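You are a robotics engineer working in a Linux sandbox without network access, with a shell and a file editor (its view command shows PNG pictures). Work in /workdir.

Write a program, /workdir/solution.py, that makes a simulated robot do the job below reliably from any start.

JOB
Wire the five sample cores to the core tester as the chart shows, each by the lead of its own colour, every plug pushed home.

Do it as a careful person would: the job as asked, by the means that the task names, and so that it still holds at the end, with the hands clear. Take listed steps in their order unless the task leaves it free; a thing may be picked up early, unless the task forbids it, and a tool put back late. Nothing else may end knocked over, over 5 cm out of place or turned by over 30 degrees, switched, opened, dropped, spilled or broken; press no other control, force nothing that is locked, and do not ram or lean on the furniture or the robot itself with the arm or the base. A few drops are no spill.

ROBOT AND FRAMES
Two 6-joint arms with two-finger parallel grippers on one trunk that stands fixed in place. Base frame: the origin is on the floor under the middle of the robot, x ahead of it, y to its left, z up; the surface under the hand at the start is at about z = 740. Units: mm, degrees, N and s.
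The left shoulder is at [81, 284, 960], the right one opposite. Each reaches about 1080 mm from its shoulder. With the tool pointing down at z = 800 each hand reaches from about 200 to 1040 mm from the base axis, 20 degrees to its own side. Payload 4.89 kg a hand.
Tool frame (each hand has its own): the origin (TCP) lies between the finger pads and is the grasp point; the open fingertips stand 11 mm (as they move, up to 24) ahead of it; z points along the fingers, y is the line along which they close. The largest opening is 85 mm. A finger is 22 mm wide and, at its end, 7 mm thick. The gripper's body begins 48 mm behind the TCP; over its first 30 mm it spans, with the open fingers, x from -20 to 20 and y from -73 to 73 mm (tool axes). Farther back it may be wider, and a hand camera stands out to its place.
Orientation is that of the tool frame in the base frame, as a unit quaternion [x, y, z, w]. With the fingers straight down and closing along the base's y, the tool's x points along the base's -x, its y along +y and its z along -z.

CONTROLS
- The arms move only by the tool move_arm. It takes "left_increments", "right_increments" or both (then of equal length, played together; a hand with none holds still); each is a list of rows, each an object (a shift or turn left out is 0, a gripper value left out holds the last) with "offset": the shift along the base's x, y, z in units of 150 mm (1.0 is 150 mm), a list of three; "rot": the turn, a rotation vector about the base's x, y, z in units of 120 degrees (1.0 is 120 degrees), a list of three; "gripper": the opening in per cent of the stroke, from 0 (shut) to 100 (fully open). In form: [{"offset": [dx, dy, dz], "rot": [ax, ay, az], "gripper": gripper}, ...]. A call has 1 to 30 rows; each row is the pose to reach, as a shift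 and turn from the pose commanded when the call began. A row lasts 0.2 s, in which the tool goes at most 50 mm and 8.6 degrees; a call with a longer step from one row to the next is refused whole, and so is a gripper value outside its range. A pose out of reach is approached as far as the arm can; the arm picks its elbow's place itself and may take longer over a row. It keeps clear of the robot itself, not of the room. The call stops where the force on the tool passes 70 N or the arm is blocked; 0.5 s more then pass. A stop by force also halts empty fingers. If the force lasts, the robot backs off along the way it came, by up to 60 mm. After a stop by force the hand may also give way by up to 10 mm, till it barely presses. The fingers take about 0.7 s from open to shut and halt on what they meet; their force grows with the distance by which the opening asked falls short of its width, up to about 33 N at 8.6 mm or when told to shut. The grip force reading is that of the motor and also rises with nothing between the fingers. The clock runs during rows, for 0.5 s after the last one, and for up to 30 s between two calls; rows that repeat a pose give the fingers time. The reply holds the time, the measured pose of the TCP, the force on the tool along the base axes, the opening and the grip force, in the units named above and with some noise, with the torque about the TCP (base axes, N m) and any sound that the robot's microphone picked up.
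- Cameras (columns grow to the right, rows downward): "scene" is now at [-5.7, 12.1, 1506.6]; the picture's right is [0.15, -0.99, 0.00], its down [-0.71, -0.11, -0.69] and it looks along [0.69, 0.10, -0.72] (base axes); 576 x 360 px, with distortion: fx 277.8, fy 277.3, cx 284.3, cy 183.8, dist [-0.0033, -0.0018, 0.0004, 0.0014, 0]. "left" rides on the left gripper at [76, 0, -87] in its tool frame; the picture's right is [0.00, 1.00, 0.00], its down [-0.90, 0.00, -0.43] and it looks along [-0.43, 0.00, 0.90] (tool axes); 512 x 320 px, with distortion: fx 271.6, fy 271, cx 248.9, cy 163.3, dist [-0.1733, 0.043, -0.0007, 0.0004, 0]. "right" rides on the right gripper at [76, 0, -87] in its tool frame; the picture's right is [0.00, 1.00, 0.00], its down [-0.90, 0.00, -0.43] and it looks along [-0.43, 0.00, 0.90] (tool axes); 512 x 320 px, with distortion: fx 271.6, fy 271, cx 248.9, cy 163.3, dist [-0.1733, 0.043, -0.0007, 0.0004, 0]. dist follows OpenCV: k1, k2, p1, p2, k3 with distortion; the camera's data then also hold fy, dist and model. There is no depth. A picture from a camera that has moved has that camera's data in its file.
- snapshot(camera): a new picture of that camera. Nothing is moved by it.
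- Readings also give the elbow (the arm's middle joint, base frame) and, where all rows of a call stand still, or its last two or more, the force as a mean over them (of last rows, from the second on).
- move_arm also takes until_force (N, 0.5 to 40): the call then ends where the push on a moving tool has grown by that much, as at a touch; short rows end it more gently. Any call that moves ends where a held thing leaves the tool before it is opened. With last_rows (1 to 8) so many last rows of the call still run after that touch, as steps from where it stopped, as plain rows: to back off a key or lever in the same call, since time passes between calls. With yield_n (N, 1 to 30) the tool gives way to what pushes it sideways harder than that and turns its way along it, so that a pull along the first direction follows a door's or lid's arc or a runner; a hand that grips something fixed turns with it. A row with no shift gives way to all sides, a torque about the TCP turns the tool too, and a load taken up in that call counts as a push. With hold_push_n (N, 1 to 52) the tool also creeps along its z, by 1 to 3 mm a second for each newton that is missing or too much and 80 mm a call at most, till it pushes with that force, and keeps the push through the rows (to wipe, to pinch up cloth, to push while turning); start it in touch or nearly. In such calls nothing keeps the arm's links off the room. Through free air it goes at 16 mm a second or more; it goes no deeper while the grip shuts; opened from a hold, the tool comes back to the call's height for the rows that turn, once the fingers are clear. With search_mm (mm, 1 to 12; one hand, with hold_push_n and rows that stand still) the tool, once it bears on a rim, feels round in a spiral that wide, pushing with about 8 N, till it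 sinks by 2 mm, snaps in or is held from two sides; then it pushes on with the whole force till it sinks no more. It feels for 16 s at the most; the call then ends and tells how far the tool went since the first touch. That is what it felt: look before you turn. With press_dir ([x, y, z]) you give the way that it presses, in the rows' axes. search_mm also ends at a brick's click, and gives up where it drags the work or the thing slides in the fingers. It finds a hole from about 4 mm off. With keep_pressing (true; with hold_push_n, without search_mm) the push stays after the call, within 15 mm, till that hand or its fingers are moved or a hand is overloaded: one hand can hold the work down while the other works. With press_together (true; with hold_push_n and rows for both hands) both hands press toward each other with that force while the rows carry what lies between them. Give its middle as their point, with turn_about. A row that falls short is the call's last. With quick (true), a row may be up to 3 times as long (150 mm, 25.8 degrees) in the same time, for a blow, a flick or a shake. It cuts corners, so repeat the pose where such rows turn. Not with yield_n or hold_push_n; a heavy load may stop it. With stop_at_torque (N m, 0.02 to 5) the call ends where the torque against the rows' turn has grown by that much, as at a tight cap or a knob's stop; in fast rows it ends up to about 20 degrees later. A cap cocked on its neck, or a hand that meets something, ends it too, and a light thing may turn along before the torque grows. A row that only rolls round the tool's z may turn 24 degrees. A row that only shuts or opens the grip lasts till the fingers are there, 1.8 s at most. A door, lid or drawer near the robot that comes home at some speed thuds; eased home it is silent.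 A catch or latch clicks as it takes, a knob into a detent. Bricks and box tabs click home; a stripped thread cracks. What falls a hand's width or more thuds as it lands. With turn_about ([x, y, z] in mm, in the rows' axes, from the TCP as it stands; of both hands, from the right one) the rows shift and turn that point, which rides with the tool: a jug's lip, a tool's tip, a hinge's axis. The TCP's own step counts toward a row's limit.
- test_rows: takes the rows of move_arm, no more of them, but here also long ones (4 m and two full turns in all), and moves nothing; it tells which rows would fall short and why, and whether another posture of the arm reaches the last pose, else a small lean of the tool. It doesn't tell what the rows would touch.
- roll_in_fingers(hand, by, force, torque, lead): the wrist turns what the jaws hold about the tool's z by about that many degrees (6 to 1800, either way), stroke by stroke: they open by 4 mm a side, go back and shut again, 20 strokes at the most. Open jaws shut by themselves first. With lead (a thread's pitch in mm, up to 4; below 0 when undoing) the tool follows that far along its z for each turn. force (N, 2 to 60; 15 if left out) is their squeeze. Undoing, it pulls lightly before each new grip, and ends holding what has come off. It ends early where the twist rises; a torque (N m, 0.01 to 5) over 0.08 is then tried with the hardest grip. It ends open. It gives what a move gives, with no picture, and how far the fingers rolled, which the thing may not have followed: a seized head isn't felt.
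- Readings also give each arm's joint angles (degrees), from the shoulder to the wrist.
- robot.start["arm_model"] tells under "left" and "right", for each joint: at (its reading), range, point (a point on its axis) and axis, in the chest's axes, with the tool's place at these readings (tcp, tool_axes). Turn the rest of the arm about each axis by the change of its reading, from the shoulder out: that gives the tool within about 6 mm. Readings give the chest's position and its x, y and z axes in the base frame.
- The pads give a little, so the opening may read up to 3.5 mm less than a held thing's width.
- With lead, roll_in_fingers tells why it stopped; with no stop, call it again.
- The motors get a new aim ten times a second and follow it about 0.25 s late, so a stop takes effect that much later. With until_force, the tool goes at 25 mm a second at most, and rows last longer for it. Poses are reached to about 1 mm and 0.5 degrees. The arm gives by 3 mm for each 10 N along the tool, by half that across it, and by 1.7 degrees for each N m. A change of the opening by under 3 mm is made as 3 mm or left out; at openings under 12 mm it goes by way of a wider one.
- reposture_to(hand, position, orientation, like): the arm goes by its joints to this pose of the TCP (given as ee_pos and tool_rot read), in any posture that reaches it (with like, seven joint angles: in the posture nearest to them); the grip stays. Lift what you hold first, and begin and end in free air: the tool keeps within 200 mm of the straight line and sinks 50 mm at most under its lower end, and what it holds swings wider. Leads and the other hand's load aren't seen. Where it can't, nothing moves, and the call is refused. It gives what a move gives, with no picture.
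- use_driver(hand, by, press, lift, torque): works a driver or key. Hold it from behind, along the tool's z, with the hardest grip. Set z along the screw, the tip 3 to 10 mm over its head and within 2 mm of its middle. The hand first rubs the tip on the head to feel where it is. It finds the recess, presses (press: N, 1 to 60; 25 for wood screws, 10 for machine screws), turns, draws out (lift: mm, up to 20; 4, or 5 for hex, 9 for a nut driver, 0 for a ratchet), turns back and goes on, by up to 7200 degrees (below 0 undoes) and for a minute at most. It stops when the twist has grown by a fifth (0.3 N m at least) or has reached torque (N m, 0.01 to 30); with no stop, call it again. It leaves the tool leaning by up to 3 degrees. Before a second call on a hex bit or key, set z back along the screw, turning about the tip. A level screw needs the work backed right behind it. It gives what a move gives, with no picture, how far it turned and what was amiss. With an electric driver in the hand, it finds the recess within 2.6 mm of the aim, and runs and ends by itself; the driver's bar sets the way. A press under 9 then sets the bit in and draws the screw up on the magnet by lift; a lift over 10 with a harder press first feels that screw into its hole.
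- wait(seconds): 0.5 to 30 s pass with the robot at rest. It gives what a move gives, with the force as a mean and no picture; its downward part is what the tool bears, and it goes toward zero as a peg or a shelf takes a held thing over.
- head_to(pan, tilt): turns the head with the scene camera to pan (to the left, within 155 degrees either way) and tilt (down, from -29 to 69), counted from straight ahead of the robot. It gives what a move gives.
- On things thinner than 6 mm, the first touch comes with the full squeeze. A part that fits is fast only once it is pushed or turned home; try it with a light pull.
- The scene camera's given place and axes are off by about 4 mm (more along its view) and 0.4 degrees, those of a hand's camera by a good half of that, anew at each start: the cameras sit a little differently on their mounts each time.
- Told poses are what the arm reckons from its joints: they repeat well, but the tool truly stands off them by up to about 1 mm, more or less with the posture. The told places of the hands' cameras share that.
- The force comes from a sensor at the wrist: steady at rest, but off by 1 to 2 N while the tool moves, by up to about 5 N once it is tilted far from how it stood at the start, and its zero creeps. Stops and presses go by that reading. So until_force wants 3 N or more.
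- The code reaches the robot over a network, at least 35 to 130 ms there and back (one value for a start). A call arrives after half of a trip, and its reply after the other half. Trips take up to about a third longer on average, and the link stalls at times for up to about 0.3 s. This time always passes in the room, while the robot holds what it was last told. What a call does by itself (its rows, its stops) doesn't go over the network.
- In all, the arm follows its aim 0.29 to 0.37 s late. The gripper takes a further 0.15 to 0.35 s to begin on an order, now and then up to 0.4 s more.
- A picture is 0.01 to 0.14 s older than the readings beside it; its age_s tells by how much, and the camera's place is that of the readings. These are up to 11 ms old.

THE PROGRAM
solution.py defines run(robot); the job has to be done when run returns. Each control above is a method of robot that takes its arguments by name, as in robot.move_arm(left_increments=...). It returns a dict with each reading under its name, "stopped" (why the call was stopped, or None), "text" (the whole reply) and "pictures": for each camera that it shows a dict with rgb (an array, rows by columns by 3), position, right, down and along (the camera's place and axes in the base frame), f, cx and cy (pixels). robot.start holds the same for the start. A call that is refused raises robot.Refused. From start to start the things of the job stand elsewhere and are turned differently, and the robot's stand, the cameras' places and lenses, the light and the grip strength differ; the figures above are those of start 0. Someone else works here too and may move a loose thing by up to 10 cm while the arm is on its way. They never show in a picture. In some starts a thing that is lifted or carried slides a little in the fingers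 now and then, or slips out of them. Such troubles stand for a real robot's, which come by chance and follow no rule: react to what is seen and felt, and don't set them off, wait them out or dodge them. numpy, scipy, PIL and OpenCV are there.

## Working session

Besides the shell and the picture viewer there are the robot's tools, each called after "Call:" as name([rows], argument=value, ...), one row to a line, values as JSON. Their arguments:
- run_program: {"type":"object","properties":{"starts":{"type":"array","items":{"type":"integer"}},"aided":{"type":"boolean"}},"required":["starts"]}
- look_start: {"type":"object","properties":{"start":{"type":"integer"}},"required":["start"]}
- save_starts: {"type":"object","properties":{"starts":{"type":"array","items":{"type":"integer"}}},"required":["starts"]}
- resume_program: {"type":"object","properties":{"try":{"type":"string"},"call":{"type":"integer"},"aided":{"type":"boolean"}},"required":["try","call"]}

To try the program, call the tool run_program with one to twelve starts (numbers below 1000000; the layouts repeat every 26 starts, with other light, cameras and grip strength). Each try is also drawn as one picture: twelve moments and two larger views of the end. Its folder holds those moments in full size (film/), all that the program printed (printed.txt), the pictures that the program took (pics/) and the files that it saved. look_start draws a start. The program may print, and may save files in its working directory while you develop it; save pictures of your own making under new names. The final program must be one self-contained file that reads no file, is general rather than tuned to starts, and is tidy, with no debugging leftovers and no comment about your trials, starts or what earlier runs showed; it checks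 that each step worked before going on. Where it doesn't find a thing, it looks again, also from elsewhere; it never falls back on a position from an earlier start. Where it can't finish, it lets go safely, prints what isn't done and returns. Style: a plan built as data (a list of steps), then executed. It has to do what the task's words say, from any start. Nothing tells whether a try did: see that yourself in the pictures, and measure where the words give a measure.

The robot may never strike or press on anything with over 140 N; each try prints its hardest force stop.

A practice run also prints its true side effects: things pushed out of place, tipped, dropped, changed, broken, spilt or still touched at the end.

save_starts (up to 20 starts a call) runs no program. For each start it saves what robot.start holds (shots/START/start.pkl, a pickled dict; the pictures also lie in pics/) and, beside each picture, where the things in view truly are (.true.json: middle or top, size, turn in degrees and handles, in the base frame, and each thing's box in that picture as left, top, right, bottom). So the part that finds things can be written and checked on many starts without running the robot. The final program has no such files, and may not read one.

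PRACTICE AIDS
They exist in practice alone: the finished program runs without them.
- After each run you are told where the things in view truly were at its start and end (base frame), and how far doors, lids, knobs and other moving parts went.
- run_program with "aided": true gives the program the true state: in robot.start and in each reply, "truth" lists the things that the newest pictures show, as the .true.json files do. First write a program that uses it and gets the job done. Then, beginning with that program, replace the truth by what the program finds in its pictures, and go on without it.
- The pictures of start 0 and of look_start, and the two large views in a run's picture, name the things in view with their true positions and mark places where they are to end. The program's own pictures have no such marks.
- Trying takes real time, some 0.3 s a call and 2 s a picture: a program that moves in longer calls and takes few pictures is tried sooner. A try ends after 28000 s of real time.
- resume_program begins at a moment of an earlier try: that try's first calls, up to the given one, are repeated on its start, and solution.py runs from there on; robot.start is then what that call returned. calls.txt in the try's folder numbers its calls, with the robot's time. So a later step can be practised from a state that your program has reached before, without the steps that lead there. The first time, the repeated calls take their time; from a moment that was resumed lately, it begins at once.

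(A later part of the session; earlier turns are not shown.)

```bash
cd /workdir; cat dev/parts/1_vision.py
```

```text
"""Wire the five sample cores to the core tester, each by the lead of its own colour."""
from collections import Counter, namedtuple
from dataclasses import dataclass, replace
from itertools import combinations, permutations

import cv2
import numpy as np
from scipy.optimize import least_squares, linear_sum_assignment
from scipy.sparse import coo_matrix
from scipy.sparse.csgraph import dijkstra
from scipy.spatial.distance import cdist
from scipy.spatial.transform import Rotation

# The test chart: colour of the core and its lead -> tester channel (counted from the left).
CHART = {"brown": 1, "black": 2, "grey": 3, "blue": 4, "green": 5}
COLOURS = list(CHART)
HANDS = ("left", "right")
SIDE, OTHER = {"left": 1, "right": -1}, {"left": "right", "right": "left"}
POLARITY = {"left": -1, "right": 1}  # the sample's discs are darker than their panel, the tester's lighter
UP = np.array([0.0, 0.0, 1.0])

# Sizes in mm. Places along a plug count from its middle toward the pin.
TABLE = 740.0
SOCKET_HEIGHT, SOCKET_PITCH, DISC_RADIUS = 45.0, 42.0, 11.0
BOX_HALF_WIDTH, BOX_DEPTH, BOX_HEIGHT = 112.0, 110.0, 112.0
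PLUG_RADIUS, CABLE_RADIUS = 6.5, 2.0
PIN_TIP, BODY_FRONT, BODY_REAR, BOOT_END = 25.0, 10.0, -17.0, -27.0
LEAD_LENGTH = 516.0  # between the middles of its plugs
HOME = 11.3  # from a socket to the middle of a plug that is pushed home
LYING = TABLE + PLUG_RADIUS
CRUISE, OPEN, GRIP_OPENING = 900.0, 85.0, 22.0


# ---------------------------------------------------------------- geometry

def unit(v):
    return v / np.linalg.norm(v, axis=-1, keepdims=True)


def heading(yaw):
    a = np.radians(yaw)
    return np.stack([np.cos(a), np.sin(a), 0 * a], -1)


def yaw_of(v):
    return float(np.degrees(np.arctan2(v[1], v[0])))


def wrap(angle):
    return (angle + 180) % 360 - 180


def ramp(x, low, high):
    return np.clip((x - low) / (high - low), 0, 1)


def grid(*axes):
    return np.stack(np.meshgrid(*axes, indexing="ij"), -1).reshape(-1, len(axes))


def span(half, step):
    n = round(half / step)
    return np.arange(-n, n + 1) * float(step)


def fingertip(width):
    """How far the fingertips stand ahead of the TCP at an opening."""
    return np.sqrt(57.15 ** 2 - (width / 2 - 5.7) ** 2) - 33.25


# ---------------------------------------------------------------- pictures

@dataclass
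class View:
    """A picture with its camera; the columns of axes are right, down and along."""
    rgb: np.ndarray
    position: np.ndarray
    axes: np.ndarray
    matrix: np.ndarray
    dist: np.ndarray

    @staticmethod
    def of(pic):
        matrix = np.array([[pic["f"], 0, pic["cx"]], [0, pic.get("fy", pic["f"]), pic["cy"]], [0, 0, 1.0]])
        axes = np.stack([pic["right"], pic["down"], pic["along"]], 1).astype(float)
        return View(np.asarray(pic["rgb"], np.float32), np.asarray(pic["position"], float), axes, matrix,
                    np.asarray(pic.get("dist", np.zeros(5)), float))

    def shifted(self, error):
        """The view with the camera moved (mm) and turned (degrees) in its own axes."""
        turn = Rotation.from_rotvec(np.radians(error[3:6])).as_matrix()
        return replace(self, position=self.position + self.axes @ error[:3], axes=self.axes @ turn)

    def project(self, points):
        local = (points - self.position) @ self.axes
        depth = np.maximum(local[..., 2], 1.0)
        x, y = np.clip(local[..., 0] / depth, -2, 2), np.clip(local[..., 1] / depth, -2, 2)
        k1, k2, p1, p2, k3 = self.dist
        r = x * x + y * y
        gain = 1 + r * (k1 + r * (k2 + r * k3))
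        bent = np.stack([x * gain + 2 * p1 * x * y + p2 * (r + 2 * x * x),
                         y * gain + p1 * (r + 2 * y * y) + 2 * p2 * x * y], -1)
        return bent * self.matrix.diagonal()[:2] + self.matrix[:2, 2]

    def rays(self, pixels):
        flat = np.asarray(pixels, float).reshape(-1, 1, 2)
        xy = cv2.undistortPointsIter(flat, self.matrix, self.dist, None, None, (3, 20, 1e-8))[:, 0]
        return (np.c_[xy, np.ones(len(xy))] @ self.axes.T).reshape(np.shape(pixels)[:-1] + (3,))

    def on_plane(self, pixels, point, normal):
        rays = self.rays(pixels)
        return self.position + rays * (((point - self.position) @ normal) / (rays @ normal))[..., None]

    def holds(self, pixels, margin=2):
        size = np.array(self.rgb.shape[1::-1])
        return ((pixels > margin) & (pixels < size - 1 - margin)).all(-1)


def sample(image, pixels):
    """Bilinear samples of an image at an array of (column, row) places."""
    flat = np.asarray(pixels, np.float32).reshape(-1, 2)
    block = np.pad(flat, ((0, -len(flat) % 1024), (0, 0))).reshape(-1, 1024, 2)
    values = cv2.remap(image, block, None, cv2.INTER_LINEAR, borderMode=cv2.BORDER_REPLICATE)
    return values.reshape((-1,) + image.shape[2:])[:len(flat)].reshape(np.shape(pixels)[:-1] + image.shape[2:])


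def rising_edge(profiles, offsets):
    """Where each profile rises most steeply, and by how much."""
    rise = profiles[..., 4:] - profiles[..., :-4]
    peak = rise.max(-1)
    weight = np.maximum(rise - 0.6 * np.abs(peak[..., None]), 0) + 1e-6
    return (weight * offsets[2:-2]).sum(-1) / weight.sum(-1), peak


# ---------------------------------------------------------------- sockets and camera mounts

@dataclass
class Box:
    """A box by the middle of its row of sockets and the heading in which plugs go in."""
    middle: np.ndarray
    yaw: float

    @property
    def inward(self):
        return heading(self.yaw)

    @property
    def leftward(self):
        return heading(self.yaw + 90)

    def socket(self, index):
        return self.middle + np.multiply.outer((2 - np.asarray(index)) * SOCKET_PITCH, self.leftward)

    def rings(self, radii, count):
        """Points round the sockets, by socket, direction and radius."""
        a = np.linspace(0, 2 * np.pi, count, endpoint=False)[:, None]
        outward = np.cos(a) * self.leftward + np.sin(a) * UP
        return self.socket(np.arange(5))[:, None, None] + outward[None, :, None] * radii[..., None]


def spot_box(view, polarity):
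    """The best row of five discs that are lighter (+1) or darker (-1) than their panel, and its score of 5."""
    xs, ys = view.position[0] + np.arange(110, 400, 2.0), view.position[1] + span(340, 2)
    places = grid(xs, ys, [TABLE + SOCKET_HEIGHT]).reshape(len(xs), len(ys), 1, 3)
    a = np.radians(np.arange(15, 360, 30))
    ring = np.stack([0 * a, np.cos(a), np.sin(a)], -1)
    red = np.log(view.rgb[..., 0] + 12)
    outer = view.project(places + 14.5 * ring)
    contrast = polarity * (sample(red, view.project(places + 7 * ring)) - sample(red, outer))
    weakest = np.sort(contrast, -1)[..., :4].mean(-1)
    discs = (ramp(weakest, 0, 0.5 if polarity > 0 else 0.25) * view.holds(outer).all(-1)).astype(np.float32)
    best = (None, 0.0)
    for yaw in span(24, 2):
        dx, dy, _ = heading(yaw + 90) * SOCKET_PITCH / 2
        row = sum(cv2.warpAffine(discs, np.array([[1, 0, k * dy], [0, 1, k * dx]]), discs.shape[::-1])
                  for k in range(-2, 3))
        row = cv2.GaussianBlur(row, (0, 0), 1)
        at = np.unravel_index(row.argmax(), row.shape)
        if row[at] > best[1]:
            best = (Box(places[at][0], yaw), float(row[at]))
    return best


def disc_rims(view, box, polarity, reach):
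    """Pixels on the rims of the socket discs, and the socket that each belongs to."""
    radii = DISC_RADIUS + span(reach, 0.25)
    pixels = view.project(box.rings(radii, 24))
    red = sample(view.rgb[..., 0].copy(), pixels)
    radius, _ = rising_edge(-polarity * red, radii)
    clear = (polarity * np.log((red[..., 0] + 12) / (red[..., -1] + 12)) > 0.08) & view.holds(pixels).all(-1)
    return view.project(box.rings(radius[..., None], 24))[:, :, 0][clear], np.nonzero(clear)[0]


def pad_edges(camera, width):
    """Points on the finger pads' edges (tool frame), their pixels, and picture normals toward the lighter side."""
    inner, tip = width / 2, fingertip(width) - 0.9
    lines = [((11, inner + 2, tip), (11, inner + 6, tip), 6, (0, 0, 1)),
             ((-11, inner + 0.4, tip - 8), (-11, inner + 0.4, tip - 33), 8, (0, -1, 0)),
             ((11, inner + 7.1, tip - 16), (11, inner + 7.1, tip - 34), 7, (0, -1, 0)),
             ((11, inner + 1.9, tip - 4), (11, inner + 1.9, tip - 34), 9, (0, 1, 0))]
    rows = np.array([np.array([point, unit(np.subtract(end, start)), lighter]) * [1, side, 1]
                     for side in (-1, 1) for start, end, count, lighter in lines
                     for point in np.linspace(start, end, count)])
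    points = rows[:, 0]
    pixels = camera.project(points)
    along = unit(camera.project(points + 0.1 * rows[:, 1]) - pixels)
    lighter = camera.project(points + 0.1 * rows[:, 2]) - pixels
    return points, pixels, unit(lighter - along * (lighter * along).sum(1, keepdims=True))


def measure_pads(pad_views, error, reach):
    """The pad edges as they appear in (view in the tool frame, opening) pairs."""
    models = [(view, view.rgb.mean(2), *pad_edges(view.shifted(error), width)) for view, width in pad_views]
    shifts = grid(span(reach, 1), span(reach, 1))[:, None]
    match = sum(np.clip(np.log((sample(grey, pixels + shifts + 1.2 * normals) + 12)
                               / (sample(grey, pixels + shifts - 1.2 * normals) + 12)), -0.2, 0.4).sum(1)
                for _, grey, _, pixels, normals in models)
    offsets, found = span(3, 0.25), []
    for view, grey, points, pixels, normals in models:
        pixels = pixels + shifts[match.argmax()]
        at, rise = rising_edge(sample(grey, pixels[:, None] + offsets[:, None] * normals[:, None]), offsets)
        found.append((view, points[rise > 4], (pixels + at[:, None] * normals)[rise > 4], normals[rise > 4]))
    return found


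def calibrate(pad_views, box_views, box, polarity):
    """Fit a hand camera's mounting error and a box's place to the pad edges and the disc rims together.

    Returns the error, the box and the share of the rim points that agree.
    """
    def misfit(state):
        error, model = state[:6], Box(state[6:9], state[9])
        parts = [error[:3] / 2.5, error[3:] / 0.3, (state[10:] - DISC_RADIUS) / 0.3,
                 [(state[8] - TABLE - SOCKET_HEIGHT) / 3]]
        parts += [((view.shifted(error).project(points) - pixels) * normals).sum(1)
                  for view, points, pixels, normals in pads]
        for view, pixels, index in rims:
            hits = view.shifted(error).on_plane(pixels, model.middle, model.inward)
            parts.append(np.linalg.norm(hits - model.socket(index), axis=1) - state[10:][index])
        return np.concatenate(parts)

    state = np.r_[np.zeros(6), box.middle, box.yaw, [DISC_RADIUS] * 5]
    for pad_reach, rim_reach, count in ((16, 0, 0), (1, 6, 1), (0, 5, None), (0, 2.5, None), (0, 2, None)):
        pads = measure_pads(pad_views, state[:6], pad_reach)
        rims = [(view, *disc_rims(view.shifted(state[:6]), Box(state[6:9], state[9]), polarity, rim_reach))
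                for view in box_views[:count]]
        rims = [rim for rim in rims if len(rim[2])]
        state = least_squares(misfit, state, loss="soft_l1", f_scale=0.4, max_nfev=25).x
    points = sum(len(index) for _, _, index in rims)
    agreeing = (np.abs(misfit(state)[-points:]) < 0.6).sum() if points else 0
    return state[:6], Box(state[6:9], state[9]), agreeing / (120 * len(box_views))


# Logarithmic colour against a light ground: lightness, red over green, blue over green.
TINTS = {"brown": (-0.8, 0.35, -0.15), "black": (-1.2, 0.0, 0.08), "grey": (-0.38, -0.03, 0.07),
         "blue": (-0.65, -0.4, 0.7), "green": (-0.7, -0.78, -0.44)}


def tint(rgb, ground):
    d = np.log(rgb + 8) - np.log(ground + 8)
    return d.mean(-1), d[..., 0] - d[..., 1], d[..., 2] - d[..., 1]


def core_sockets(view, box):
    """Which socket of the sample block has which colour."""
    rings = np.median(sample(view.rgb, view.project(box.rings(np.array([7.0, 14.5]), 24))), axis=1)
    seen = np.stack(tint(rings[:, 0], rings[:, 1]), -1)
    cost = ((np.array([TINTS[c] for c in COLOURS])[:, None] - seen) ** 2).sum(-1)
    return {COLOURS[c]: int(s) for c, s in zip(*linear_sum_assignment(cost))}


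# ---------------------------------------------------------------- plugs on the bench

@dataclass
class Plug:
    colour: str
    middle: np.ndarray
    axis: np.ndarray
    score: float = 0.0

    def at(self, along):
        return self.middle + np.multiply.outer(along, self.axis)

    @property
    def leftward(self):
        return np.cross(UP, self.axis)


def distance(plug, other):
    return np.linalg.norm(plug.middle - other.middle)


def bench_mask(view, boxes):
    """The pixels that look at the bench: above the fingers in the picture, and not at a box."""
    height, width = view.rgb.shape[:2]
    mask = np.ones((height, width), np.uint8)
    mask[int(0.585 * height):] = 0
    for box in boxes:
        steps = grid(np.linspace(0, BOX_DEPTH, 8), np.linspace(-1, 1, 16) * BOX_HALF_WIDTH, [0, 40, 80, BOX_HEIGHT])
        corners = box.middle - SOCKET_HEIGHT * UP + steps @ np.array([box.inward, box.leftward, UP])
        pixels = view.project(corners).reshape(8, 16, 4, 2)
        ahead = (((corners - view.position) @ view.axes[:, 2]) > 20).reshape(8, 16, 4)
        for i, j in grid(range(7), range(15)):
            cell = pixels[i:i + 2, j:j + 2][ahead[i:i + 2, j:j + 2]]
            if len(cell) > 2:
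                cv2.fillConvexPoly(mask, cv2.convexHull(np.round(cell).astype(np.int32)), 0)
    return mask > 0


def colour_maps(view, mask, scale):
    """For each lead colour, how much each pixel of a white-balanced view looks like it; scale is in pixels per mm."""
    rgb = cv2.GaussianBlur(view.rgb, (0, 0), max(0.6, 0.5 * scale))
    window = np.ones((int(18 * scale) * 2 + 1,) * 2, np.uint8)
    ground = cv2.erode(np.where(mask, cv2.dilate(rgb.mean(2) * mask, window), np.float32(255)), window)
    light, red, blue = tint(rgb, ground[..., None])
    on_bench = cv2.blur(((red - blue > 0.12) & mask).astype(np.float32), window.shape) < 0.55
    maps = {"green": ramp(-(red + blue) / 2, 0.15, 0.4), "blue": ramp(blue - red / 2, 0.25, 0.6),
            "brown": ramp(red - blue / 2, 0.12, 0.3) * ramp(-light, 0.05, 0.25) * on_bench}
    neutral = 1 - np.max(list(maps.values()), axis=0)
    fringe = cv2.dilate(np.maximum(maps["blue"], maps["green"]), np.ones((3, 3), np.uint8))
    maps["black"] = ramp(-light, 0.55, 0.85) * neutral * on_bench
    maps["grey"] = ramp(blue - red, 0.04, 0.11) * ramp(blue - red, 0.4, 0.25) * ramp(-light, 0.8, 0.6) * (1 - fringe)
    return {colour: (image * mask).astype(np.float32) for colour, image in maps.items()}


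def plug_pattern():
    """Rows of (along, across, cap, weight); cap is the part that stretches along the axis in a slanting view."""
    def rim(place, radius, sign):
        return [(place, radius * np.sin(a), sign * radius * np.cos(a)) for a in np.radians([-50, -25, 0, 25, 50])]

    def sides(places, radius):
        return [(s, side * radius, 0) for s in places for side in (-1, 1)]

    body = np.linspace(BODY_REAR + 1.5, BODY_FRONT - 1.5, 10)
    front_in = [(s - 1.3, t * 0.8, c) for s, t, c in rim(BODY_FRONT, PLUG_RADIUS, 1)]
    front_out = [(s + 1.3, t, c) for s, t, c in rim(BODY_FRONT, PLUG_RADIUS, 1) if abs(t) > 1]
    groups = [(sides(body, 5.2) + sides(body, 2), 0.5), (sides(body, 8) + sides(body, 9.5), -0.5),
              (front_in, 0.2), (front_out + sides([15, 18], 4.5), -0.2),
              (sides([-21, -24], 1.8) + sides([-28, -32, -36], 0.6), 0.3),
              (sides([-23, -26, -30], 6) + sides([-34], 5), -0.3)]
    return np.array([(*point, weight / len(points)) for points, weight in groups for point in points])


PLUG_PATTERN = plug_pattern()


def pattern_pixels(view, middles, axes, pattern):
    """Where pattern rows (along, across, cap) fall in the picture, for each pose of a plug."""
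    sight = unit(middles - view.position)
    across = np.cross(axes, sight)
    sine = np.linalg.norm(across, axis=1, keepdims=True)
    slant = np.abs((axes * sight).sum(1, keepdims=True)) / sine
    along = pattern[:, 0] + slant * pattern[:, 2]
    return view.project(middles[:, None] + along[..., None] * axes[:, None]
                        + pattern[:, 1, None] * (across / sine)[:, None])


def fit_lying_plug(view, image, colour, place):
    """The pose of a plug lying near a place that best matches a colour map."""
    state = np.array([place[0], place[1], 0.0])
    for steps in (grid(span(10, 2.5), span(10, 2.5), np.arange(0, 360, 12)),
                  grid(span(3, 1), span(3, 1), span(9, 3)), grid(span(1.2, 0.3), span(1.2, 0.3), span(3, 1))):
        poses = state + steps
        middles = np.c_[poses[:, :2], np.full(len(poses), LYING)]
        scores = sample(image, pattern_pixels(view, middles, heading(poses[:, 2]), PLUG_PATTERN)) @ PLUG_PATTERN[:, 3]
        state = poses[scores.argmax()]
    weights = np.maximum(scores - scores.max() + 0.02, 0)
    x, y, yaw = weights @ poses / weights.sum()
    return Plug(colour, np.array([x, y, LYING]), heading(yaw), float(scores.max()))


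class Sight:
    """A picture of the bench, sorted by lead colour."""

    def __init__(self, view, boxes):
        centre = view.on_plane(view.matrix[:2, 2] * [1, 0.7], LYING * UP, UP)
        self.view, self.scale = view, view.matrix[0, 0] / np.linalg.norm(centre - view.position)
        self.mask = bench_mask(view, boxes)
        self.maps = colour_maps(view, self.mask, self.scale)

    def shows(self, points):
        pixels = self.view.project(points)
        return self.view.holds(pixels) & (sample(self.mask.astype(np.float32), pixels) > 0.9)

    def likeness(self, colour, points):
        return sample(self.maps[colour], self.view.project(points))

    def plugs(self, colour):
        """The plugs of a colour that lie on the bench, best first."""
        fine, coarse = (cv2.GaussianBlur(self.maps[colour], (0, 0), size * self.scale) for size in (4, 12))
        bulk, found = fine - coarse, []
        for _ in range(8):
            _, peak, _, pixel = cv2.minMaxLoc(bulk)
            if peak < 0.28:
                break
            cv2.circle(bulk, pixel, int(18 * self.scale), 0, -1)
            plug = fit_lying_plug(self.view, self.maps[colour], colour, self.view.on_plane(pixel, LYING * UP, UP))
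            if plug.score > 0.55 and self.shows(plug.at([BODY_FRONT + 5, BOOT_END])).all():
                found.append(plug)
        return distinct(found)


def distinct(plugs):
    """The plugs, best first, without those that lie where a better one does."""
    kept = []
    for plug in sorted(plugs, key=lambda p: -p.score):
        if all(distance(plug, other) > (25 if other.colour == plug.colour else 11) for other in kept):
            kept.append(plug)
    return kept


class Survey:
    """What lies on the bench, as maps seen from above and as plugs and cables."""
    CELL = 2.0

    def __init__(self, sights, front, loose_ends):
        """front is the middle of the boxes' faces; loose_ends tells for each colour how many plugs to look for."""
        self.corner = front * [1, 1, 0] + [-330, -620, TABLE + CABLE_RADIUS]
        self.cells = self.corner + self.CELL * grid(np.arange(200), np.arange(620), [0]).reshape(200, 620, 3)
        nearness = np.array([s.shows(self.cells) / np.linalg.norm(self.cells - s.view.position, axis=-1)
                             for s in sights])
        self.maps = {colour: np.take_along_axis(np.array([s.likeness(colour, self.cells) for s in sights]),
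                                                nearness.argmax(0)[None], 0)[0] * nearness.any(0)
                     for colour in COLOURS}
        plugs = distinct([plug for colour in COLOURS if loose_ends[colour] for s in sights for plug in s.plugs(colour)])
        self.plugs = {colour: [p for p in plugs if p.colour == colour and p.score > 0.62][:loose_ends[colour]]
                      for colour in COLOURS}
        self.cables = {colour: self.trace(*pair) for colour, pair in self.plugs.items() if len(pair) == 2}

    def index(self, points):
        steps = np.round((points - self.corner)[..., :2] / self.CELL).astype(int)
        return tuple(np.moveaxis(np.clip(steps, 0, np.array(self.cells.shape[:2]) - 1), -1, 0))

    def trace(self, first, second):
        """The points of the cable from one plug to the other: the way that keeps best to their colour."""
        toll = (1 + 15 * (1 - self.maps[first.colour]) ** 2).ravel()
        ids = np.arange(toll.size).reshape(self.cells.shape[:2])
        links = [(ids[1:], ids[:-1], 1), (ids[:, 1:], ids[:, :-1], 1),
                 (ids[1:, 1:], ids[:-1, :-1], 1.41), (ids[1:, :-1], ids[:-1, 1:], 1.41)]
        a, b, length = np.hstack([[a.ravel(), b.ravel(), np.full(a.size, length)] for a, b, length in links])
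        a, b = a.astype(int), b.astype(int)
        start, end = (ids[self.index(plug.at(BOOT_END))] for plug in (first, second))
        graph = coo_matrix((length * (toll[a] + toll[b]), (a, b)), (toll.size, toll.size))
        before = dijkstra(graph, directed=False, indices=start, return_predecessors=True)[1]
        way = [end]
        while way[-1] != start:
            way.append(before[way[-1]])
        return self.cells.reshape(-1, 3)[way[::-1]]

    def lies_on(self, upper, lower):
        """How sure it is, from 0 to 1, that one cable crosses over another, hiding a piece of it."""
        if upper not in self.cables or lower not in self.cables:
            return 0.0
        near = cdist(self.cables[upper], self.cables[lower]) < 3
        if not near.any():
            return 0.0
        on_upper, on_lower = self.index(self.cables[upper][near.any(1)]), self.index(self.cables[lower][near.any(0)])
        lead = self.maps[upper] - self.maps[lower]
        return float(ramp(lead[on_lower].max() + lead[on_upper].min(), -0.3, 0.3))


# ---------------------------------------------------------------- plugs in the fingers and in the sockets

def held_outline():
    """Pairs of pattern rows, one on either side of an edge that a plug shows between the fingers."""
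    def rim(place, radius, sign, offsets, weight):
        caps = [(t, sign * np.sqrt(radius ** 2 - t ** 2)) for t in np.r_[offsets, np.negative(offsets)]]
        return [[(place + k * c / radius, t + 0.6 * k * t / radius, c, weight) for k in (-1, 1)] for t, c in caps]

    flanks = [[(place, side * (radius + 0.6 * k), 0, 0.6) for k in (-1, 1)]
              for place, radius in ((-23, 3.7), (-25, 3.3), (BOOT_END, 2.9), (-30.5, CABLE_RADIUS)) for side in (-1, 1)]
    return np.array(rim(BODY_FRONT, PLUG_RADIUS, 1, [1, 2.4, 3, 3.6, 4.2, 4.8], 1)
                    + rim(BODY_REAR, PLUG_RADIUS, -1, [4.8, 5.2, 5.6], 1)
                    + rim(BODY_REAR, PLUG_RADIUS, 1, [1, 2.5, 4], 0.6)
                    + rim(BOOT_END, 2.8, -1, [2.3], 1) + rim(PIN_TIP - 1.5, 1.9, 1, [0.3, 1.2], 1) + flanks)


HELD_OUTLINE = held_outline()


def level_axis(pitch):
    """The direction, in the tool frame, that lies level at a pitch of the tool."""
    a = np.radians(pitch)
    return np.stack([-np.cos(a), 0 * a, np.sin(a)], -1)


def fit_held_plug(views, middle, pitch):
    """The middle of a held plug in the tool frame and the pitch at which it lies level, starting from a guess.

    Only edges that stay the same in all views count. A plug that lay tilted on the bench sits higher in the fingers.
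    """
    slides, tilts = grid(span(12, 0.3), np.arange(-36.0, 22)).T
    sight = unit((middle - views[0].position) * [1, 0, 1])
    middles = middle + np.outer(slides, level_axis(pitch)) - np.outer(0.2 * np.abs(tilts), sight)
    edges = []
    for view in views:
        pixels = pattern_pixels(view, middles, level_axis(pitch - tilts), HELD_OUTLINE.reshape(-1, 4))
        shades = sample(np.log(cv2.GaussianBlur(view.rgb, (0, 0), 0.6) + 12), pixels).reshape(len(middles), -1, 2, 3)
        edges.append(ramp(np.abs(shades[:, :, 1] - shades[:, :, 0]).max(-1), 0, 0.45))
    scores = (np.average(np.min(edges, axis=0), axis=1, weights=HELD_OUTLINE[:, 0, 3])
              - 0.003 * np.abs(slides) - 0.002 * np.abs(tilts))
    best = scores.argmax()
    weights = np.maximum(scores - scores[best] + 0.02, 0) * (np.abs(tilts - tilts[best]) < 5)
    slide, tilt = (np.average(values, weights=weights) for values in (slides, tilts))
    if abs(slide) < 2.5 and abs(tilt) < 5:
        return middle, pitch
    return np.average(middles, axis=0, weights=weights), pitch - tilt


def standing_out(view, plug):
    """How far a plug stands back from where it should be, going by its flanks; None if no plug shows there."""
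    places = np.arange(-33.5, -8)
    radii = np.interp(places, [BOOT_END - 0.1, BOOT_END, BODY_REAR - 0.1, BODY_REAR], [CABLE_RADIUS, 2.8, 4.7, PLUG_RADIUS])
    pattern = np.array([(place, side * (radius + step), 0)
                        for place, radius in zip(places, radii) for side in (-1, 1) for step in (-0.7, 0.7)])
    shifts = grid(np.arange(-2, 14, 0.5), span(1.2, 0.3))
    middles = plug.at(-shifts[:, 0]) + np.outer(shifts[:, 1], plug.leftward)
    pixels = pattern_pixels(view, middles, np.tile(plug.axis, (len(middles), 1)), pattern)
    shades = sample(view.rgb, pixels).reshape(len(middles), -1, 2, 3)
    contrast = np.stack(tint(shades[:, :, 0], shades[:, :, 1]), -1).mean(1) * [0.1, 1, 1]
    scores = contrast @ unit(np.multiply(TINTS[plug.colour], [0.1, 1, 1]))
    return float(shifts[scores.argmax(), 0]) if scores.max() > 0.02 else None
```

```bash
cd /workdir; cat dev/parts/3_motion.py dev/parts/4_plan.py
```

```text
# ---------------------------------------------------------------- the robot

class Setback(Exception):
    """A step did not work out."""


@dataclass(frozen=True)
class Pose:
    """A pose of the TCP. Pitch tips the fingers forward along the yaw; roll turns about that heading."""
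    position: np.ndarray
    yaw: float = 0.0
    pitch: float = 0.0
    roll: float = 0.0

    @property
    def axes(self):
        turn = Rotation.from_euler("ZXY", [self.yaw, self.roll, -self.pitch], degrees=True)
        return turn.as_matrix() * [-1, 1, -1]

    @property
    def angles(self):
        return np.array([self.yaw, self.pitch, self.roll])

    def local(self, points):
        return (points - self.position) @ self.axes

    def placed(self, points):
        return self.position + points @ self.axes.T

    def moved(self, shift):
        return replace(self, position=self.position + shift)

    def at_height(self, z):
        return self.moved((z - self.position[2]) * UP)

    def toward(self, other, share):
        return Pose(self.position + share * (other.position - self.position),
                    *(self.angles + share * (other.angles - self.angles)))


def pose_at(x, y, z, yaw=0.0, pitch=0.0):
    return Pose(np.array([x, y, z], float), yaw, pitch)


def wrist_yaw(hand, yaw):
    """A heading as an angle within the turn that this hand uses."""
    return wrap(yaw - 45 * SIDE[hand]) + 45 * SIDE[hand]


def overreach(hand, pose):
    """By how much the upper arm and forearm would have to stretch beyond their ease to hold a pose."""
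    tool = pose.axes[:, 2]
    wrist = pose.position - 242 * tool - [60, 420 * SIDE[hand], 960]
    bearing = yaw_of(wrist) + SIDE[hand] * np.degrees(np.arcsin(min(133 / np.hypot(*wrist[:2]), 1)))
    joint = wrist - 100 * unit(np.cross(tool, heading(bearing + 90)))
    return np.hypot(joint @ heading(bearing), joint[2]) - 810


def within_reach(hand, pose):
    """The pose, drawn toward the shoulder if need be, with its yaw in the wrist's range."""
    toward = unit((np.array([60, 290 * SIDE[hand], 0]) - pose.position) * [1, 1, 0])
    return replace(pose.moved(max(overreach(hand, pose), 0) * 1.1 * toward), yaw=wrist_yaw(hand, pose.yaw))


class Rig:
    """The two hands and their cameras."""

    def __init__(self, robot):
        self.robot, self.readings = robot, robot.start
        self.camera_error = {hand: np.zeros(6) for hand in HANDS}
        self.white = {hand: np.ones(3, np.float32) for hand in HANDS}
        self.height_error = {hand: 0.0 for hand in HANDS}
        self.mount = {hand: self.pose(hand).local(robot.start["pictures"][hand]["position"]) for hand in HANDS}

    def pose(self, hand):
        axes = Rotation.from_quat(self.readings[hand + "_tool_rot"]).as_matrix() * [-1, 1, -1]
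        yaw, roll, pitch = Rotation.from_matrix(axes).as_euler("ZXY", degrees=True)
        position = self.readings[hand + "_ee_pos"] - self.height_error[hand] * UP
        return Pose(position, wrist_yaw(hand, yaw), -pitch, roll)

    def width(self, hand):
        return self.readings[hand + "_width"]

    def force(self, hand):
        return np.array(self.readings[hand + "_ft_force"], float)

    def move(self, paths, opening=None, stride=40.0, rest=0, **options):
        """Take hands through their lists of poses together; returns why the robot stopped, or None."""
        ways = {hand: [self.pose(hand), *(within_reach(hand, pose) for pose in path)] for hand, path in paths.items()}
        rows = {hand: [] for hand in ways}
        for legs in zip(*(zip(way, way[1:]) for way in ways.values())):
            count = max(max(np.linalg.norm(b.position - a.position) / stride, np.abs(b.angles - a.angles).sum() / 8)
                        for a, b in legs)
            shares = np.linspace(0, 1, int(count) + 2)[1:]
            for hand, (a, b) in zip(ways, legs):
                rows[hand] += [a.toward(b, share) for share in shares]
        rows = {hand: poses + poses[-1:] * rest for hand, poses in rows.items()}
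        origins = {hand: way[0] for hand, way in ways.items()}
        for first in range(0, max(map(len, rows.values()), default=0), 30):
            parts = {hand: poses[first:first + 30] for hand, poses in rows.items()}
            increments = {hand + "_increments": [self.row(origins[hand], pose, opening) for pose in part]
                          for hand, part in parts.items()}
            try:
                self.readings = self.robot.move_arm(**increments, **options)
            except self.robot.Refused as refusal:
                raise Setback(f"a move was refused: {refusal}") from None
            if self.readings["stopped"]:
                return self.readings["stopped"]
            origins = {hand: part[-1] for hand, part in parts.items()}
        return None

    @staticmethod
    def row(origin, pose, opening):
        turn = Rotation.from_matrix(pose.axes @ origin.axes.T).as_rotvec(degrees=True)
        row = {"offset": ((pose.position - origin.position) / 150).tolist(), "rot": (turn / 120).tolist()}
        return row if opening is None else {**row, "gripper": opening / 0.85}

    def travel(self, paths, **options):
        """A move through free air, which has to arrive."""
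        stopped = self.move(paths, **options)
        if stopped:
            raise Setback(stopped)
        for hand, path in paths.items():
            if np.linalg.norm(self.pose(hand).position - within_reach(hand, path[-1]).position) > 12:
                raise Setback(f"the {hand} hand fell short")

    def set_opening(self, hands, opening):
        self.move({hand: [self.pose(hand)] for hand in hands}, opening=opening, rest=4)

    def rest(self, seconds):
        self.readings = self.robot.wait(seconds=seconds)

    def heard_snap(self):
        return any(line.startswith("heard") and "snap" in line for line in self.readings["text"].splitlines())

    def look(self, hand):
        view = View.of(self.robot.snapshot(camera=hand)["pictures"][hand])
        view = replace(view, rgb=view.rgb / self.white[hand], position=self.pose(hand).placed(self.mount[hand]))
        return view.shifted(self.camera_error[hand])

    def look_in_tool_frame(self, hand):
        view, pose = self.look(hand), self.pose(hand)
        return replace(view, position=pose.local(view.position), axes=pose.axes.T @ view.axes)


# ---------------------------------------------------------------- where a plug can be taken

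HOVER, OVER_CABLE, HIGHEST_PINCH = 60.0, 3.7, 8.5
PAD_HALF_WIDTH, PAD_THICKNESS, PAD_REAR = 11.0, 7.5, -19.0
UPRIGHT_ROLL, FIRM_ROLL, MAX_ROLL, FLAT_PITCH = 4, 8, 24, 2.0


def gripper_outline():
    """Points on the corners of the gripper and its camera, in the tool frame."""
    half = GRIP_OPENING / 2
    sections = [(11, half + 7.5, 23.6), (11, half + 7.5, 10), (12, half + 13, 8), (14, half + 15, -14),
                (14, half + 30, -16), (14, half + 33, -24), (20, 56, -48), (20, 66, -70), (20, 66, -80),
                (38, 40, -104), (38, 40, -160)]
    edge = np.vstack([np.linspace(a, b, 4) for a, b in zip(sections, sections[1:])])
    return np.vstack([edge * signs for signs in grid([-1, 1], [-1, 1], [1])]
                     + [grid([65, 100], [-15, 15], [-86, -118]), grid([-58], [-20, 20], [-85, -123])])


GRIPPER = gripper_outline()


@dataclass(frozen=True)
class Grip:
    """A plug in a hand: its middle in the tool frame, and the pitch of the tool at which it lies level."""
    colour: str
    middle: np.ndarray
    pitch: float

    def pose(self, middle, yaw, roll=0.0, dip=0.0):
        turned = Pose(np.zeros(3), yaw, self.pitch - dip, roll)
        return turned.moved(middle - turned.placed(self.middle))


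def grasp_pose(plug, roll, pitch):
    """The pose in which the shut fingers hold a lying plug as low as the bench lets them."""
    lean = np.radians(abs(roll))
    cover = (PLUG_RADIUS - 0.7 - (PLUG_RADIUS + PAD_THICKNESS) * np.sin(lean)) / np.cos(lean)
    corner = np.array([PAD_HALF_WIDTH, 0, fingertip(2 * PLUG_RADIUS)])
    middle = corner + pose_at(0, 0, 0, pitch=pitch).local(np.array([-PAD_REAR, 0, cover]))
    return Grip(plug.colour, middle, pitch).pose(plug.middle, yaw_of(plug.axis), roll)


def drawn_back(pose, length):
    return pose.moved(-length * pose.axes[:, 2])


def outline_of(points, radius):
    """Rows of x, y and radius."""
    return np.c_[points[:, :2], np.full(len(points), radius)]


def finger_room(plug, outline):
    """The gap between the fingers at a lying plug and an outline."""
    along, across = ((outline[:, :2] - plug.middle[:2]) @ np.array([plug.axis, plug.leftward])[:, :2].T).T
    gaps = np.maximum(np.abs(along - PAD_REAR - PAD_HALF_WIDTH) - PAD_HALF_WIDTH,
                      np.abs(across) - GRIP_OPENING / 2 - PAD_THICKNESS)
    return (gaps - outline[:, 2]).min(initial=100)


def crowding(room):
    return 0.8 * ramp(-room, -12, -1) + 0.3 * ramp(-room, -35, -12)


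class Loop:
    """How a lead will lie once it is wired: half an ellipse from socket to socket."""

    def __init__(self, sockets):
        ends = [sockets[hand] + [BOOT_END - HOME, 0, 0] for hand in HANDS]
        self.centre, half_span = np.mean(ends, axis=0)[:2], abs(ends[0][1] - ends[1][1]) / 2
        depth = np.sqrt(max(2 * ((LEAD_LENGTH + 2 * BOOT_END) / np.pi) ** 2 - half_span ** 2, 900))
        self.radii, self.apex = np.array([depth, half_span]), self.centre[0] - depth
        arc = self.centre + heading(np.linspace(90, 270, 90))[:, :2] * self.radii
        plugs = np.vstack([np.linspace(end, sockets[hand], 6) for hand, end in zip(HANDS, ends)])
        self.outline = np.vstack([outline_of(arc, CABLE_RADIUS), outline_of(plugs, PLUG_RADIUS)])

    def encloses(self, plug):
        return np.linalg.norm(np.minimum(plug.middle[:2] - self.centre, [0, np.inf]) / self.radii) < 1

    def hinders(self, plug, margin=10):
        return self.encloses(plug) or finger_room(plug, self.outline) < margin


class Bench:
    """The two boxes, what is wired so far, and the places where a grasp has failed."""

    def __init__(self, boxes, cores):
        self.boxes = boxes
        self.front = np.mean([box.middle for box in boxes.values()], axis=0)
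        self.sockets = {colour: {"left": boxes["left"].socket(cores[colour]), "right": boxes["right"].socket(channel - 1)}
                        for colour, channel in CHART.items()}
        self.loops = {colour: Loop(sockets) for colour, sockets in self.sockets.items()}
        self.seated = {colour: set() for colour in COLOURS}
        self.pitches = {colour: self.pitch_for(colour) for colour in COLOURS}
        self.failed = []

    def home(self, colour, hand):
        """A plug as it is to end."""
        inward = self.boxes[hand].inward
        return Plug(colour, self.sockets[colour][hand] - HOME * inward, inward)

    def pitch_for(self, colour):
        """The least pitch of the fingers on a lead's plugs with which both arms reach its sockets."""
        for pitch in range(6, 22, 2):
            if all(overreach(hand, grasp_pose(self.home(colour, hand), 0, pitch)) < 0 for hand in HANDS):
                break
        return pitch

    def grasp(self, plug, roll=0, raised=0.0):
        pitch = self.pitches[plug.colour] if abs(roll) <= FIRM_ROLL and not raised else FLAT_PITCH
        return grasp_pose(plug, roll, pitch).moved(raised * UP)

    @property
    def wired(self):
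        return [colour for colour in COLOURS if len(self.seated[colour]) == 2]

    def clearance(self, pose):
        """The gap between the gripper and the boxes with their plugs."""
        points, gaps = pose.placed(GRIPPER), []
        for hand, box in self.boxes.items():
            blocks = [(box.middle, [-3, -BOX_HALF_WIDTH, -np.inf], [BOX_DEPTH, BOX_HALF_WIDTH, BOX_HEIGHT - SOCKET_HEIGHT])]
            blocks += [(self.sockets[colour][hand], [-45, -14, -np.inf], [0, 14, PLUG_RADIUS])
                       for colour in COLOURS if hand in self.seated[colour]]
            for origin, low, high in blocks:
                local = (points - origin) @ np.array([box.inward, box.leftward, UP]).T
                gaps.append(np.maximum(low - local, local - high).max(1).min())
        return min(gaps)

    def roll_for(self, plug):
        """The least lean about a plug's axis with which the gripper passes the boxes, or None."""
        for roll in sorted(span(MAX_ROLL, 2), key=abs):
            pose = self.grasp(plug, roll)
            if min(self.clearance(pose), self.clearance(drawn_back(pose, HOVER))) > 1:
                return roll
        return None

    def firm_spot(self, plug, roll, partner, clutter):
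        """A place near a plug, not farther from its partner, where it can be gripped firmly; or None."""
        places = [replace(plug, middle=plug.at(along) + left * plug.leftward)
                  for along, left in grid(np.arange(-16, 20, 4), span(64, 4))]
        slack = max(distance(plug, partner), LEAD_LENGTH - 12) + 2
        places = [place for place in places if distance(place, partner) < slack]
        places.sort(key=lambda place: distance(place, plug) + 100 * ramp(-finger_room(place, clutter), -8, -1))
        roll = np.clip(roll, -FIRM_ROLL, FIRM_ROLL)
        return next((place for place in places if self.clearance(self.grasp(place, roll)) > 1), None)

    def failures_at(self, plug, within=15):
        return sum(distance(plug, other) < within for other in self.failed if other.colour == plug.colour)

    def hand_for(self, plug):
        return "left" if plug.middle[1] - self.front[1] + 300 * plug.axis[1] > 0 else "right"


# ---------------------------------------------------------------- which lead comes next

Move = namedtuple("Move", "cost handle place trailing afresh")
NOTHING = np.empty((0, 3))


class Planner:
    """Chooses the order of the leads, and how to move those whose plugs cannot be taken where they lie."""

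    def __init__(self, bench, survey):
        self.bench, self.survey = bench, survey
        self.loose = [colour for colour in COLOURS if colour not in bench.wired]
        self.bodies, self.outlines = {}, {}
        for colour in self.loose:
            spines = [plug.at(np.linspace(BOOT_END + 6, BODY_FRONT, 8)) for plug in survey.plugs[colour]]
            self.bodies[colour] = outline_of(np.vstack([NOTHING, *spines]), PLUG_RADIUS)
            self.outlines[colour] = np.vstack([self.bodies[colour],
                                               outline_of(survey.cables.get(colour, NOTHING), CABLE_RADIUS)])
        costs = {pair: self.cost_before(*pair) for pair in permutations(self.loose, 2)}
        self.order = min(permutations(self.loose), key=lambda order: sum(map(costs.get, combinations(order, 2))))

    def clutter(self, colour):
        """The outline of all leads but one."""
        return np.vstack([NOTHING, *(self.outlines[other] for other in self.loose if other != colour),
                          *(self.bench.loops[other].outline for other in self.bench.wired)])

    def blocks(self, other, plug):
        """Whether a loose lead keeps the fingers from a plug. Upright fingers can stay above a mere cable."""
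        upright = self.bench.roll_for(plug) in range(-UPRIGHT_ROLL, UPRIGHT_ROLL + 1)
        return finger_room(plug, (self.bodies if upright else self.outlines)[other]) < 1

    def cost_before(self, first, later):
        """What speaks against wiring one lead before another."""
        plugs, loops = self.survey.plugs, self.bench.loops
        reach = max([plug.middle[0] for plug in plugs[later]], default=0)
        return (6 * self.survey.lies_on(later, first)
                + sum(2 * self.blocks(later, plug) + 0.5 * (finger_room(plug, self.outlines[later]) < 1)
                      + 2 * self.bench.failures_at(plug) for plug in plugs[first])
                + 2.5 * any(loops[first].hinders(plug) for plug in plugs[later])
                + 1.0 * ramp(reach - loops[first].apex, 0, 150) + 2 * ramp(reach - self.bench.front[0], -110, -60)
                + 1.5 * ramp(loops[first].apex - loops[later].apex, 0, 120))

    def surroundings(self, colour):
        """The loops that will be there when it is a lead's turn, and the leads that will still be loose."""
        turn = self.order.index(colour)
        return [self.bench.loops[other] for other in (*self.bench.wired, *self.order[:turn])], self.order[turn + 1:]

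    def is_possible(self, plugs):
        """Whether the hands can get at both plugs of a lead at once."""
        bench = self.bench
        return len(plugs) == 2 and abs(plugs[0].middle[1] - plugs[1].middle[1]) > 330 and all(
            bench.failures_at(plug) < 3 and bench.roll_for(plug) is not None
            and bench.firm_spot(plug, bench.roll_for(plug), partner, NOTHING) for plug, partner in permutations(plugs))

    def is_ready(self, plugs):
        """Whether nothing will be in the way of a lead's plugs when it is its turn."""
        return self.is_possible(plugs) and not any(map(self.is_hindered, plugs))

    def is_hindered(self, plug):
        loops, loose = self.surroundings(plug.colour)
        return (self.bench.failures_at(plug) or any(loop.hinders(plug) for loop in loops)
                or any(self.blocks(other, plug) for other in loose))

    def handle_cost(self, plug):
        """How hard it is to take a plug now, if only to move its lead."""
        bench, roll = self.bench, self.bench.roll_for(plug)
        if roll is None or bench.failures_at(plug) >= 3:
            return np.inf
        return (1.5 * ramp(abs(roll), FIRM_ROLL, MAX_ROLL) + 1.0 * (finger_room(plug, self.clutter(plug.colour)) < 1)
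                + 7 * any(self.blocks(other, plug) for other in self.loose if other != plug.colour)
                + 4 * any(bench.loops[other].hinders(plug, 5) for other in bench.wired) + 4 * bench.failures_at(plug))

    def place_cost(self, plug):
        """How bad a place is for a plug to lie in until its turn."""
        loops, loose = self.surroundings(plug.colour)
        ahead, aside, _ = plug.middle - self.bench.front
        gap = self.bench.clearance(self.bench.grasp(plug))
        return (ramp(-gap, -8, 5) + 6 * ramp(-gap, 18, 36)
                + sum((1 if other in loose else 0.5) * weight * crowding(finger_room(plug, outlines[other]))
                      for outlines, weight in ((self.bodies, 5), (self.outlines, 1.5 + 4 * ramp(-gap, -4, 2)))
                      for other in self.loose if other != plug.colour)
                + sum(6 * max(loop.encloses(plug), ramp(-finger_room(plug, loop.outline), -25, -10)) for loop in loops)
                + 6 * self.bench.failures_at(plug, 40) + 8 * ramp(-ahead, 265, 300) + 8 * ramp(abs(aside), 470, 560))

    def drags(self, handle, follower):
        """The ways to drag a lead by one plug; the other one follows along the cable's track."""
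        cable = self.survey.cables[handle.colour] + (PLUG_RADIUS - CABLE_RADIUS) * UP
        cable = cable if follower is self.survey.plugs[handle.colour][0] else cable[::-1]
        track = np.vstack([follower.at(np.arange(0, BOOT_END, -2)), cable])
        taut = np.clip(distance(handle, follower), LEAD_LENGTH - 15, LEAD_LENGTH)
        for middle in (self.bench.front + grid(np.arange(-280, -30, 12), span(520, 13), [0])) * [1, 1, 0] + LYING * UP:
            lengths = np.linalg.norm(track - middle, axis=1)
            pulled, travel = int(np.argmax(lengths <= taut)), np.linalg.norm(middle - handle.middle)
            if travel < 15 or not LEAD_LENGTH - 25 < lengths[pulled] <= taut or pulled > min(100, len(track) - 14):
                continue
            place = Plug(handle.colour, middle, unit(middle - track[pulled]))
            trailing = Plug(handle.colour, track[pulled], unit(track[pulled] - track[pulled + 13]))
            yield Move(self.place_cost(place) + self.place_cost(trailing) + travel / 100
                       + 5 * ramp(-abs(place.axis[1]), -0.9, -0.7), handle, place, trailing, False)

    def lanes(self, handle, hand):
        """The ways to lift a lead off the bench by one plug and lay it out afresh, toward the other hand's side."""
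        axis = heading(-90 * SIDE[hand])
        for ahead, beyond in grid(np.arange(-260, -150, 12), np.arange(20, 310, 15)):
            place = Plug(handle.colour, [self.bench.front[0] + ahead, 0, LYING] + beyond * axis, axis)
            trailing = Plug(handle.colour, place.at(10 - LEAD_LENGTH), -axis)
            if overreach(hand, self.bench.grasp(place)) < -10:
                yield Move(self.place_cost(place) + self.place_cost(trailing) + 6 + 2 * ramp(-ahead, 200, 260),
                           handle, place, trailing, True)

    def best_lane(self, handle, hand):
        return cheapest(self.lanes(handle, hand)).place

    def best_move(self, colour):
        """The best way to get a lead's plugs to better places, or None."""
        plugs, moves = self.survey.plugs[colour], []
        for handle in plugs:
            ways = list(self.lanes(handle, self.bench.hand_for(handle)))
            ways += [way for other in plugs if other is not handle for way in self.drags(handle, other)]
            ways.sort(key=lambda way: way.cost)
            move = next((way for way in ways[:60] if self.is_ready([way.place, way.trailing])), None)
            move = move or ways[0]._replace(cost=ways[0].cost + 5)
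            moves.append(move._replace(cost=move.cost + self.handle_cost(handle)))
        return cheapest(moves)


def cheapest(moves):
    return min((move for move in moves if np.isfinite(move.cost)), key=lambda move: move.cost, default=None)
```

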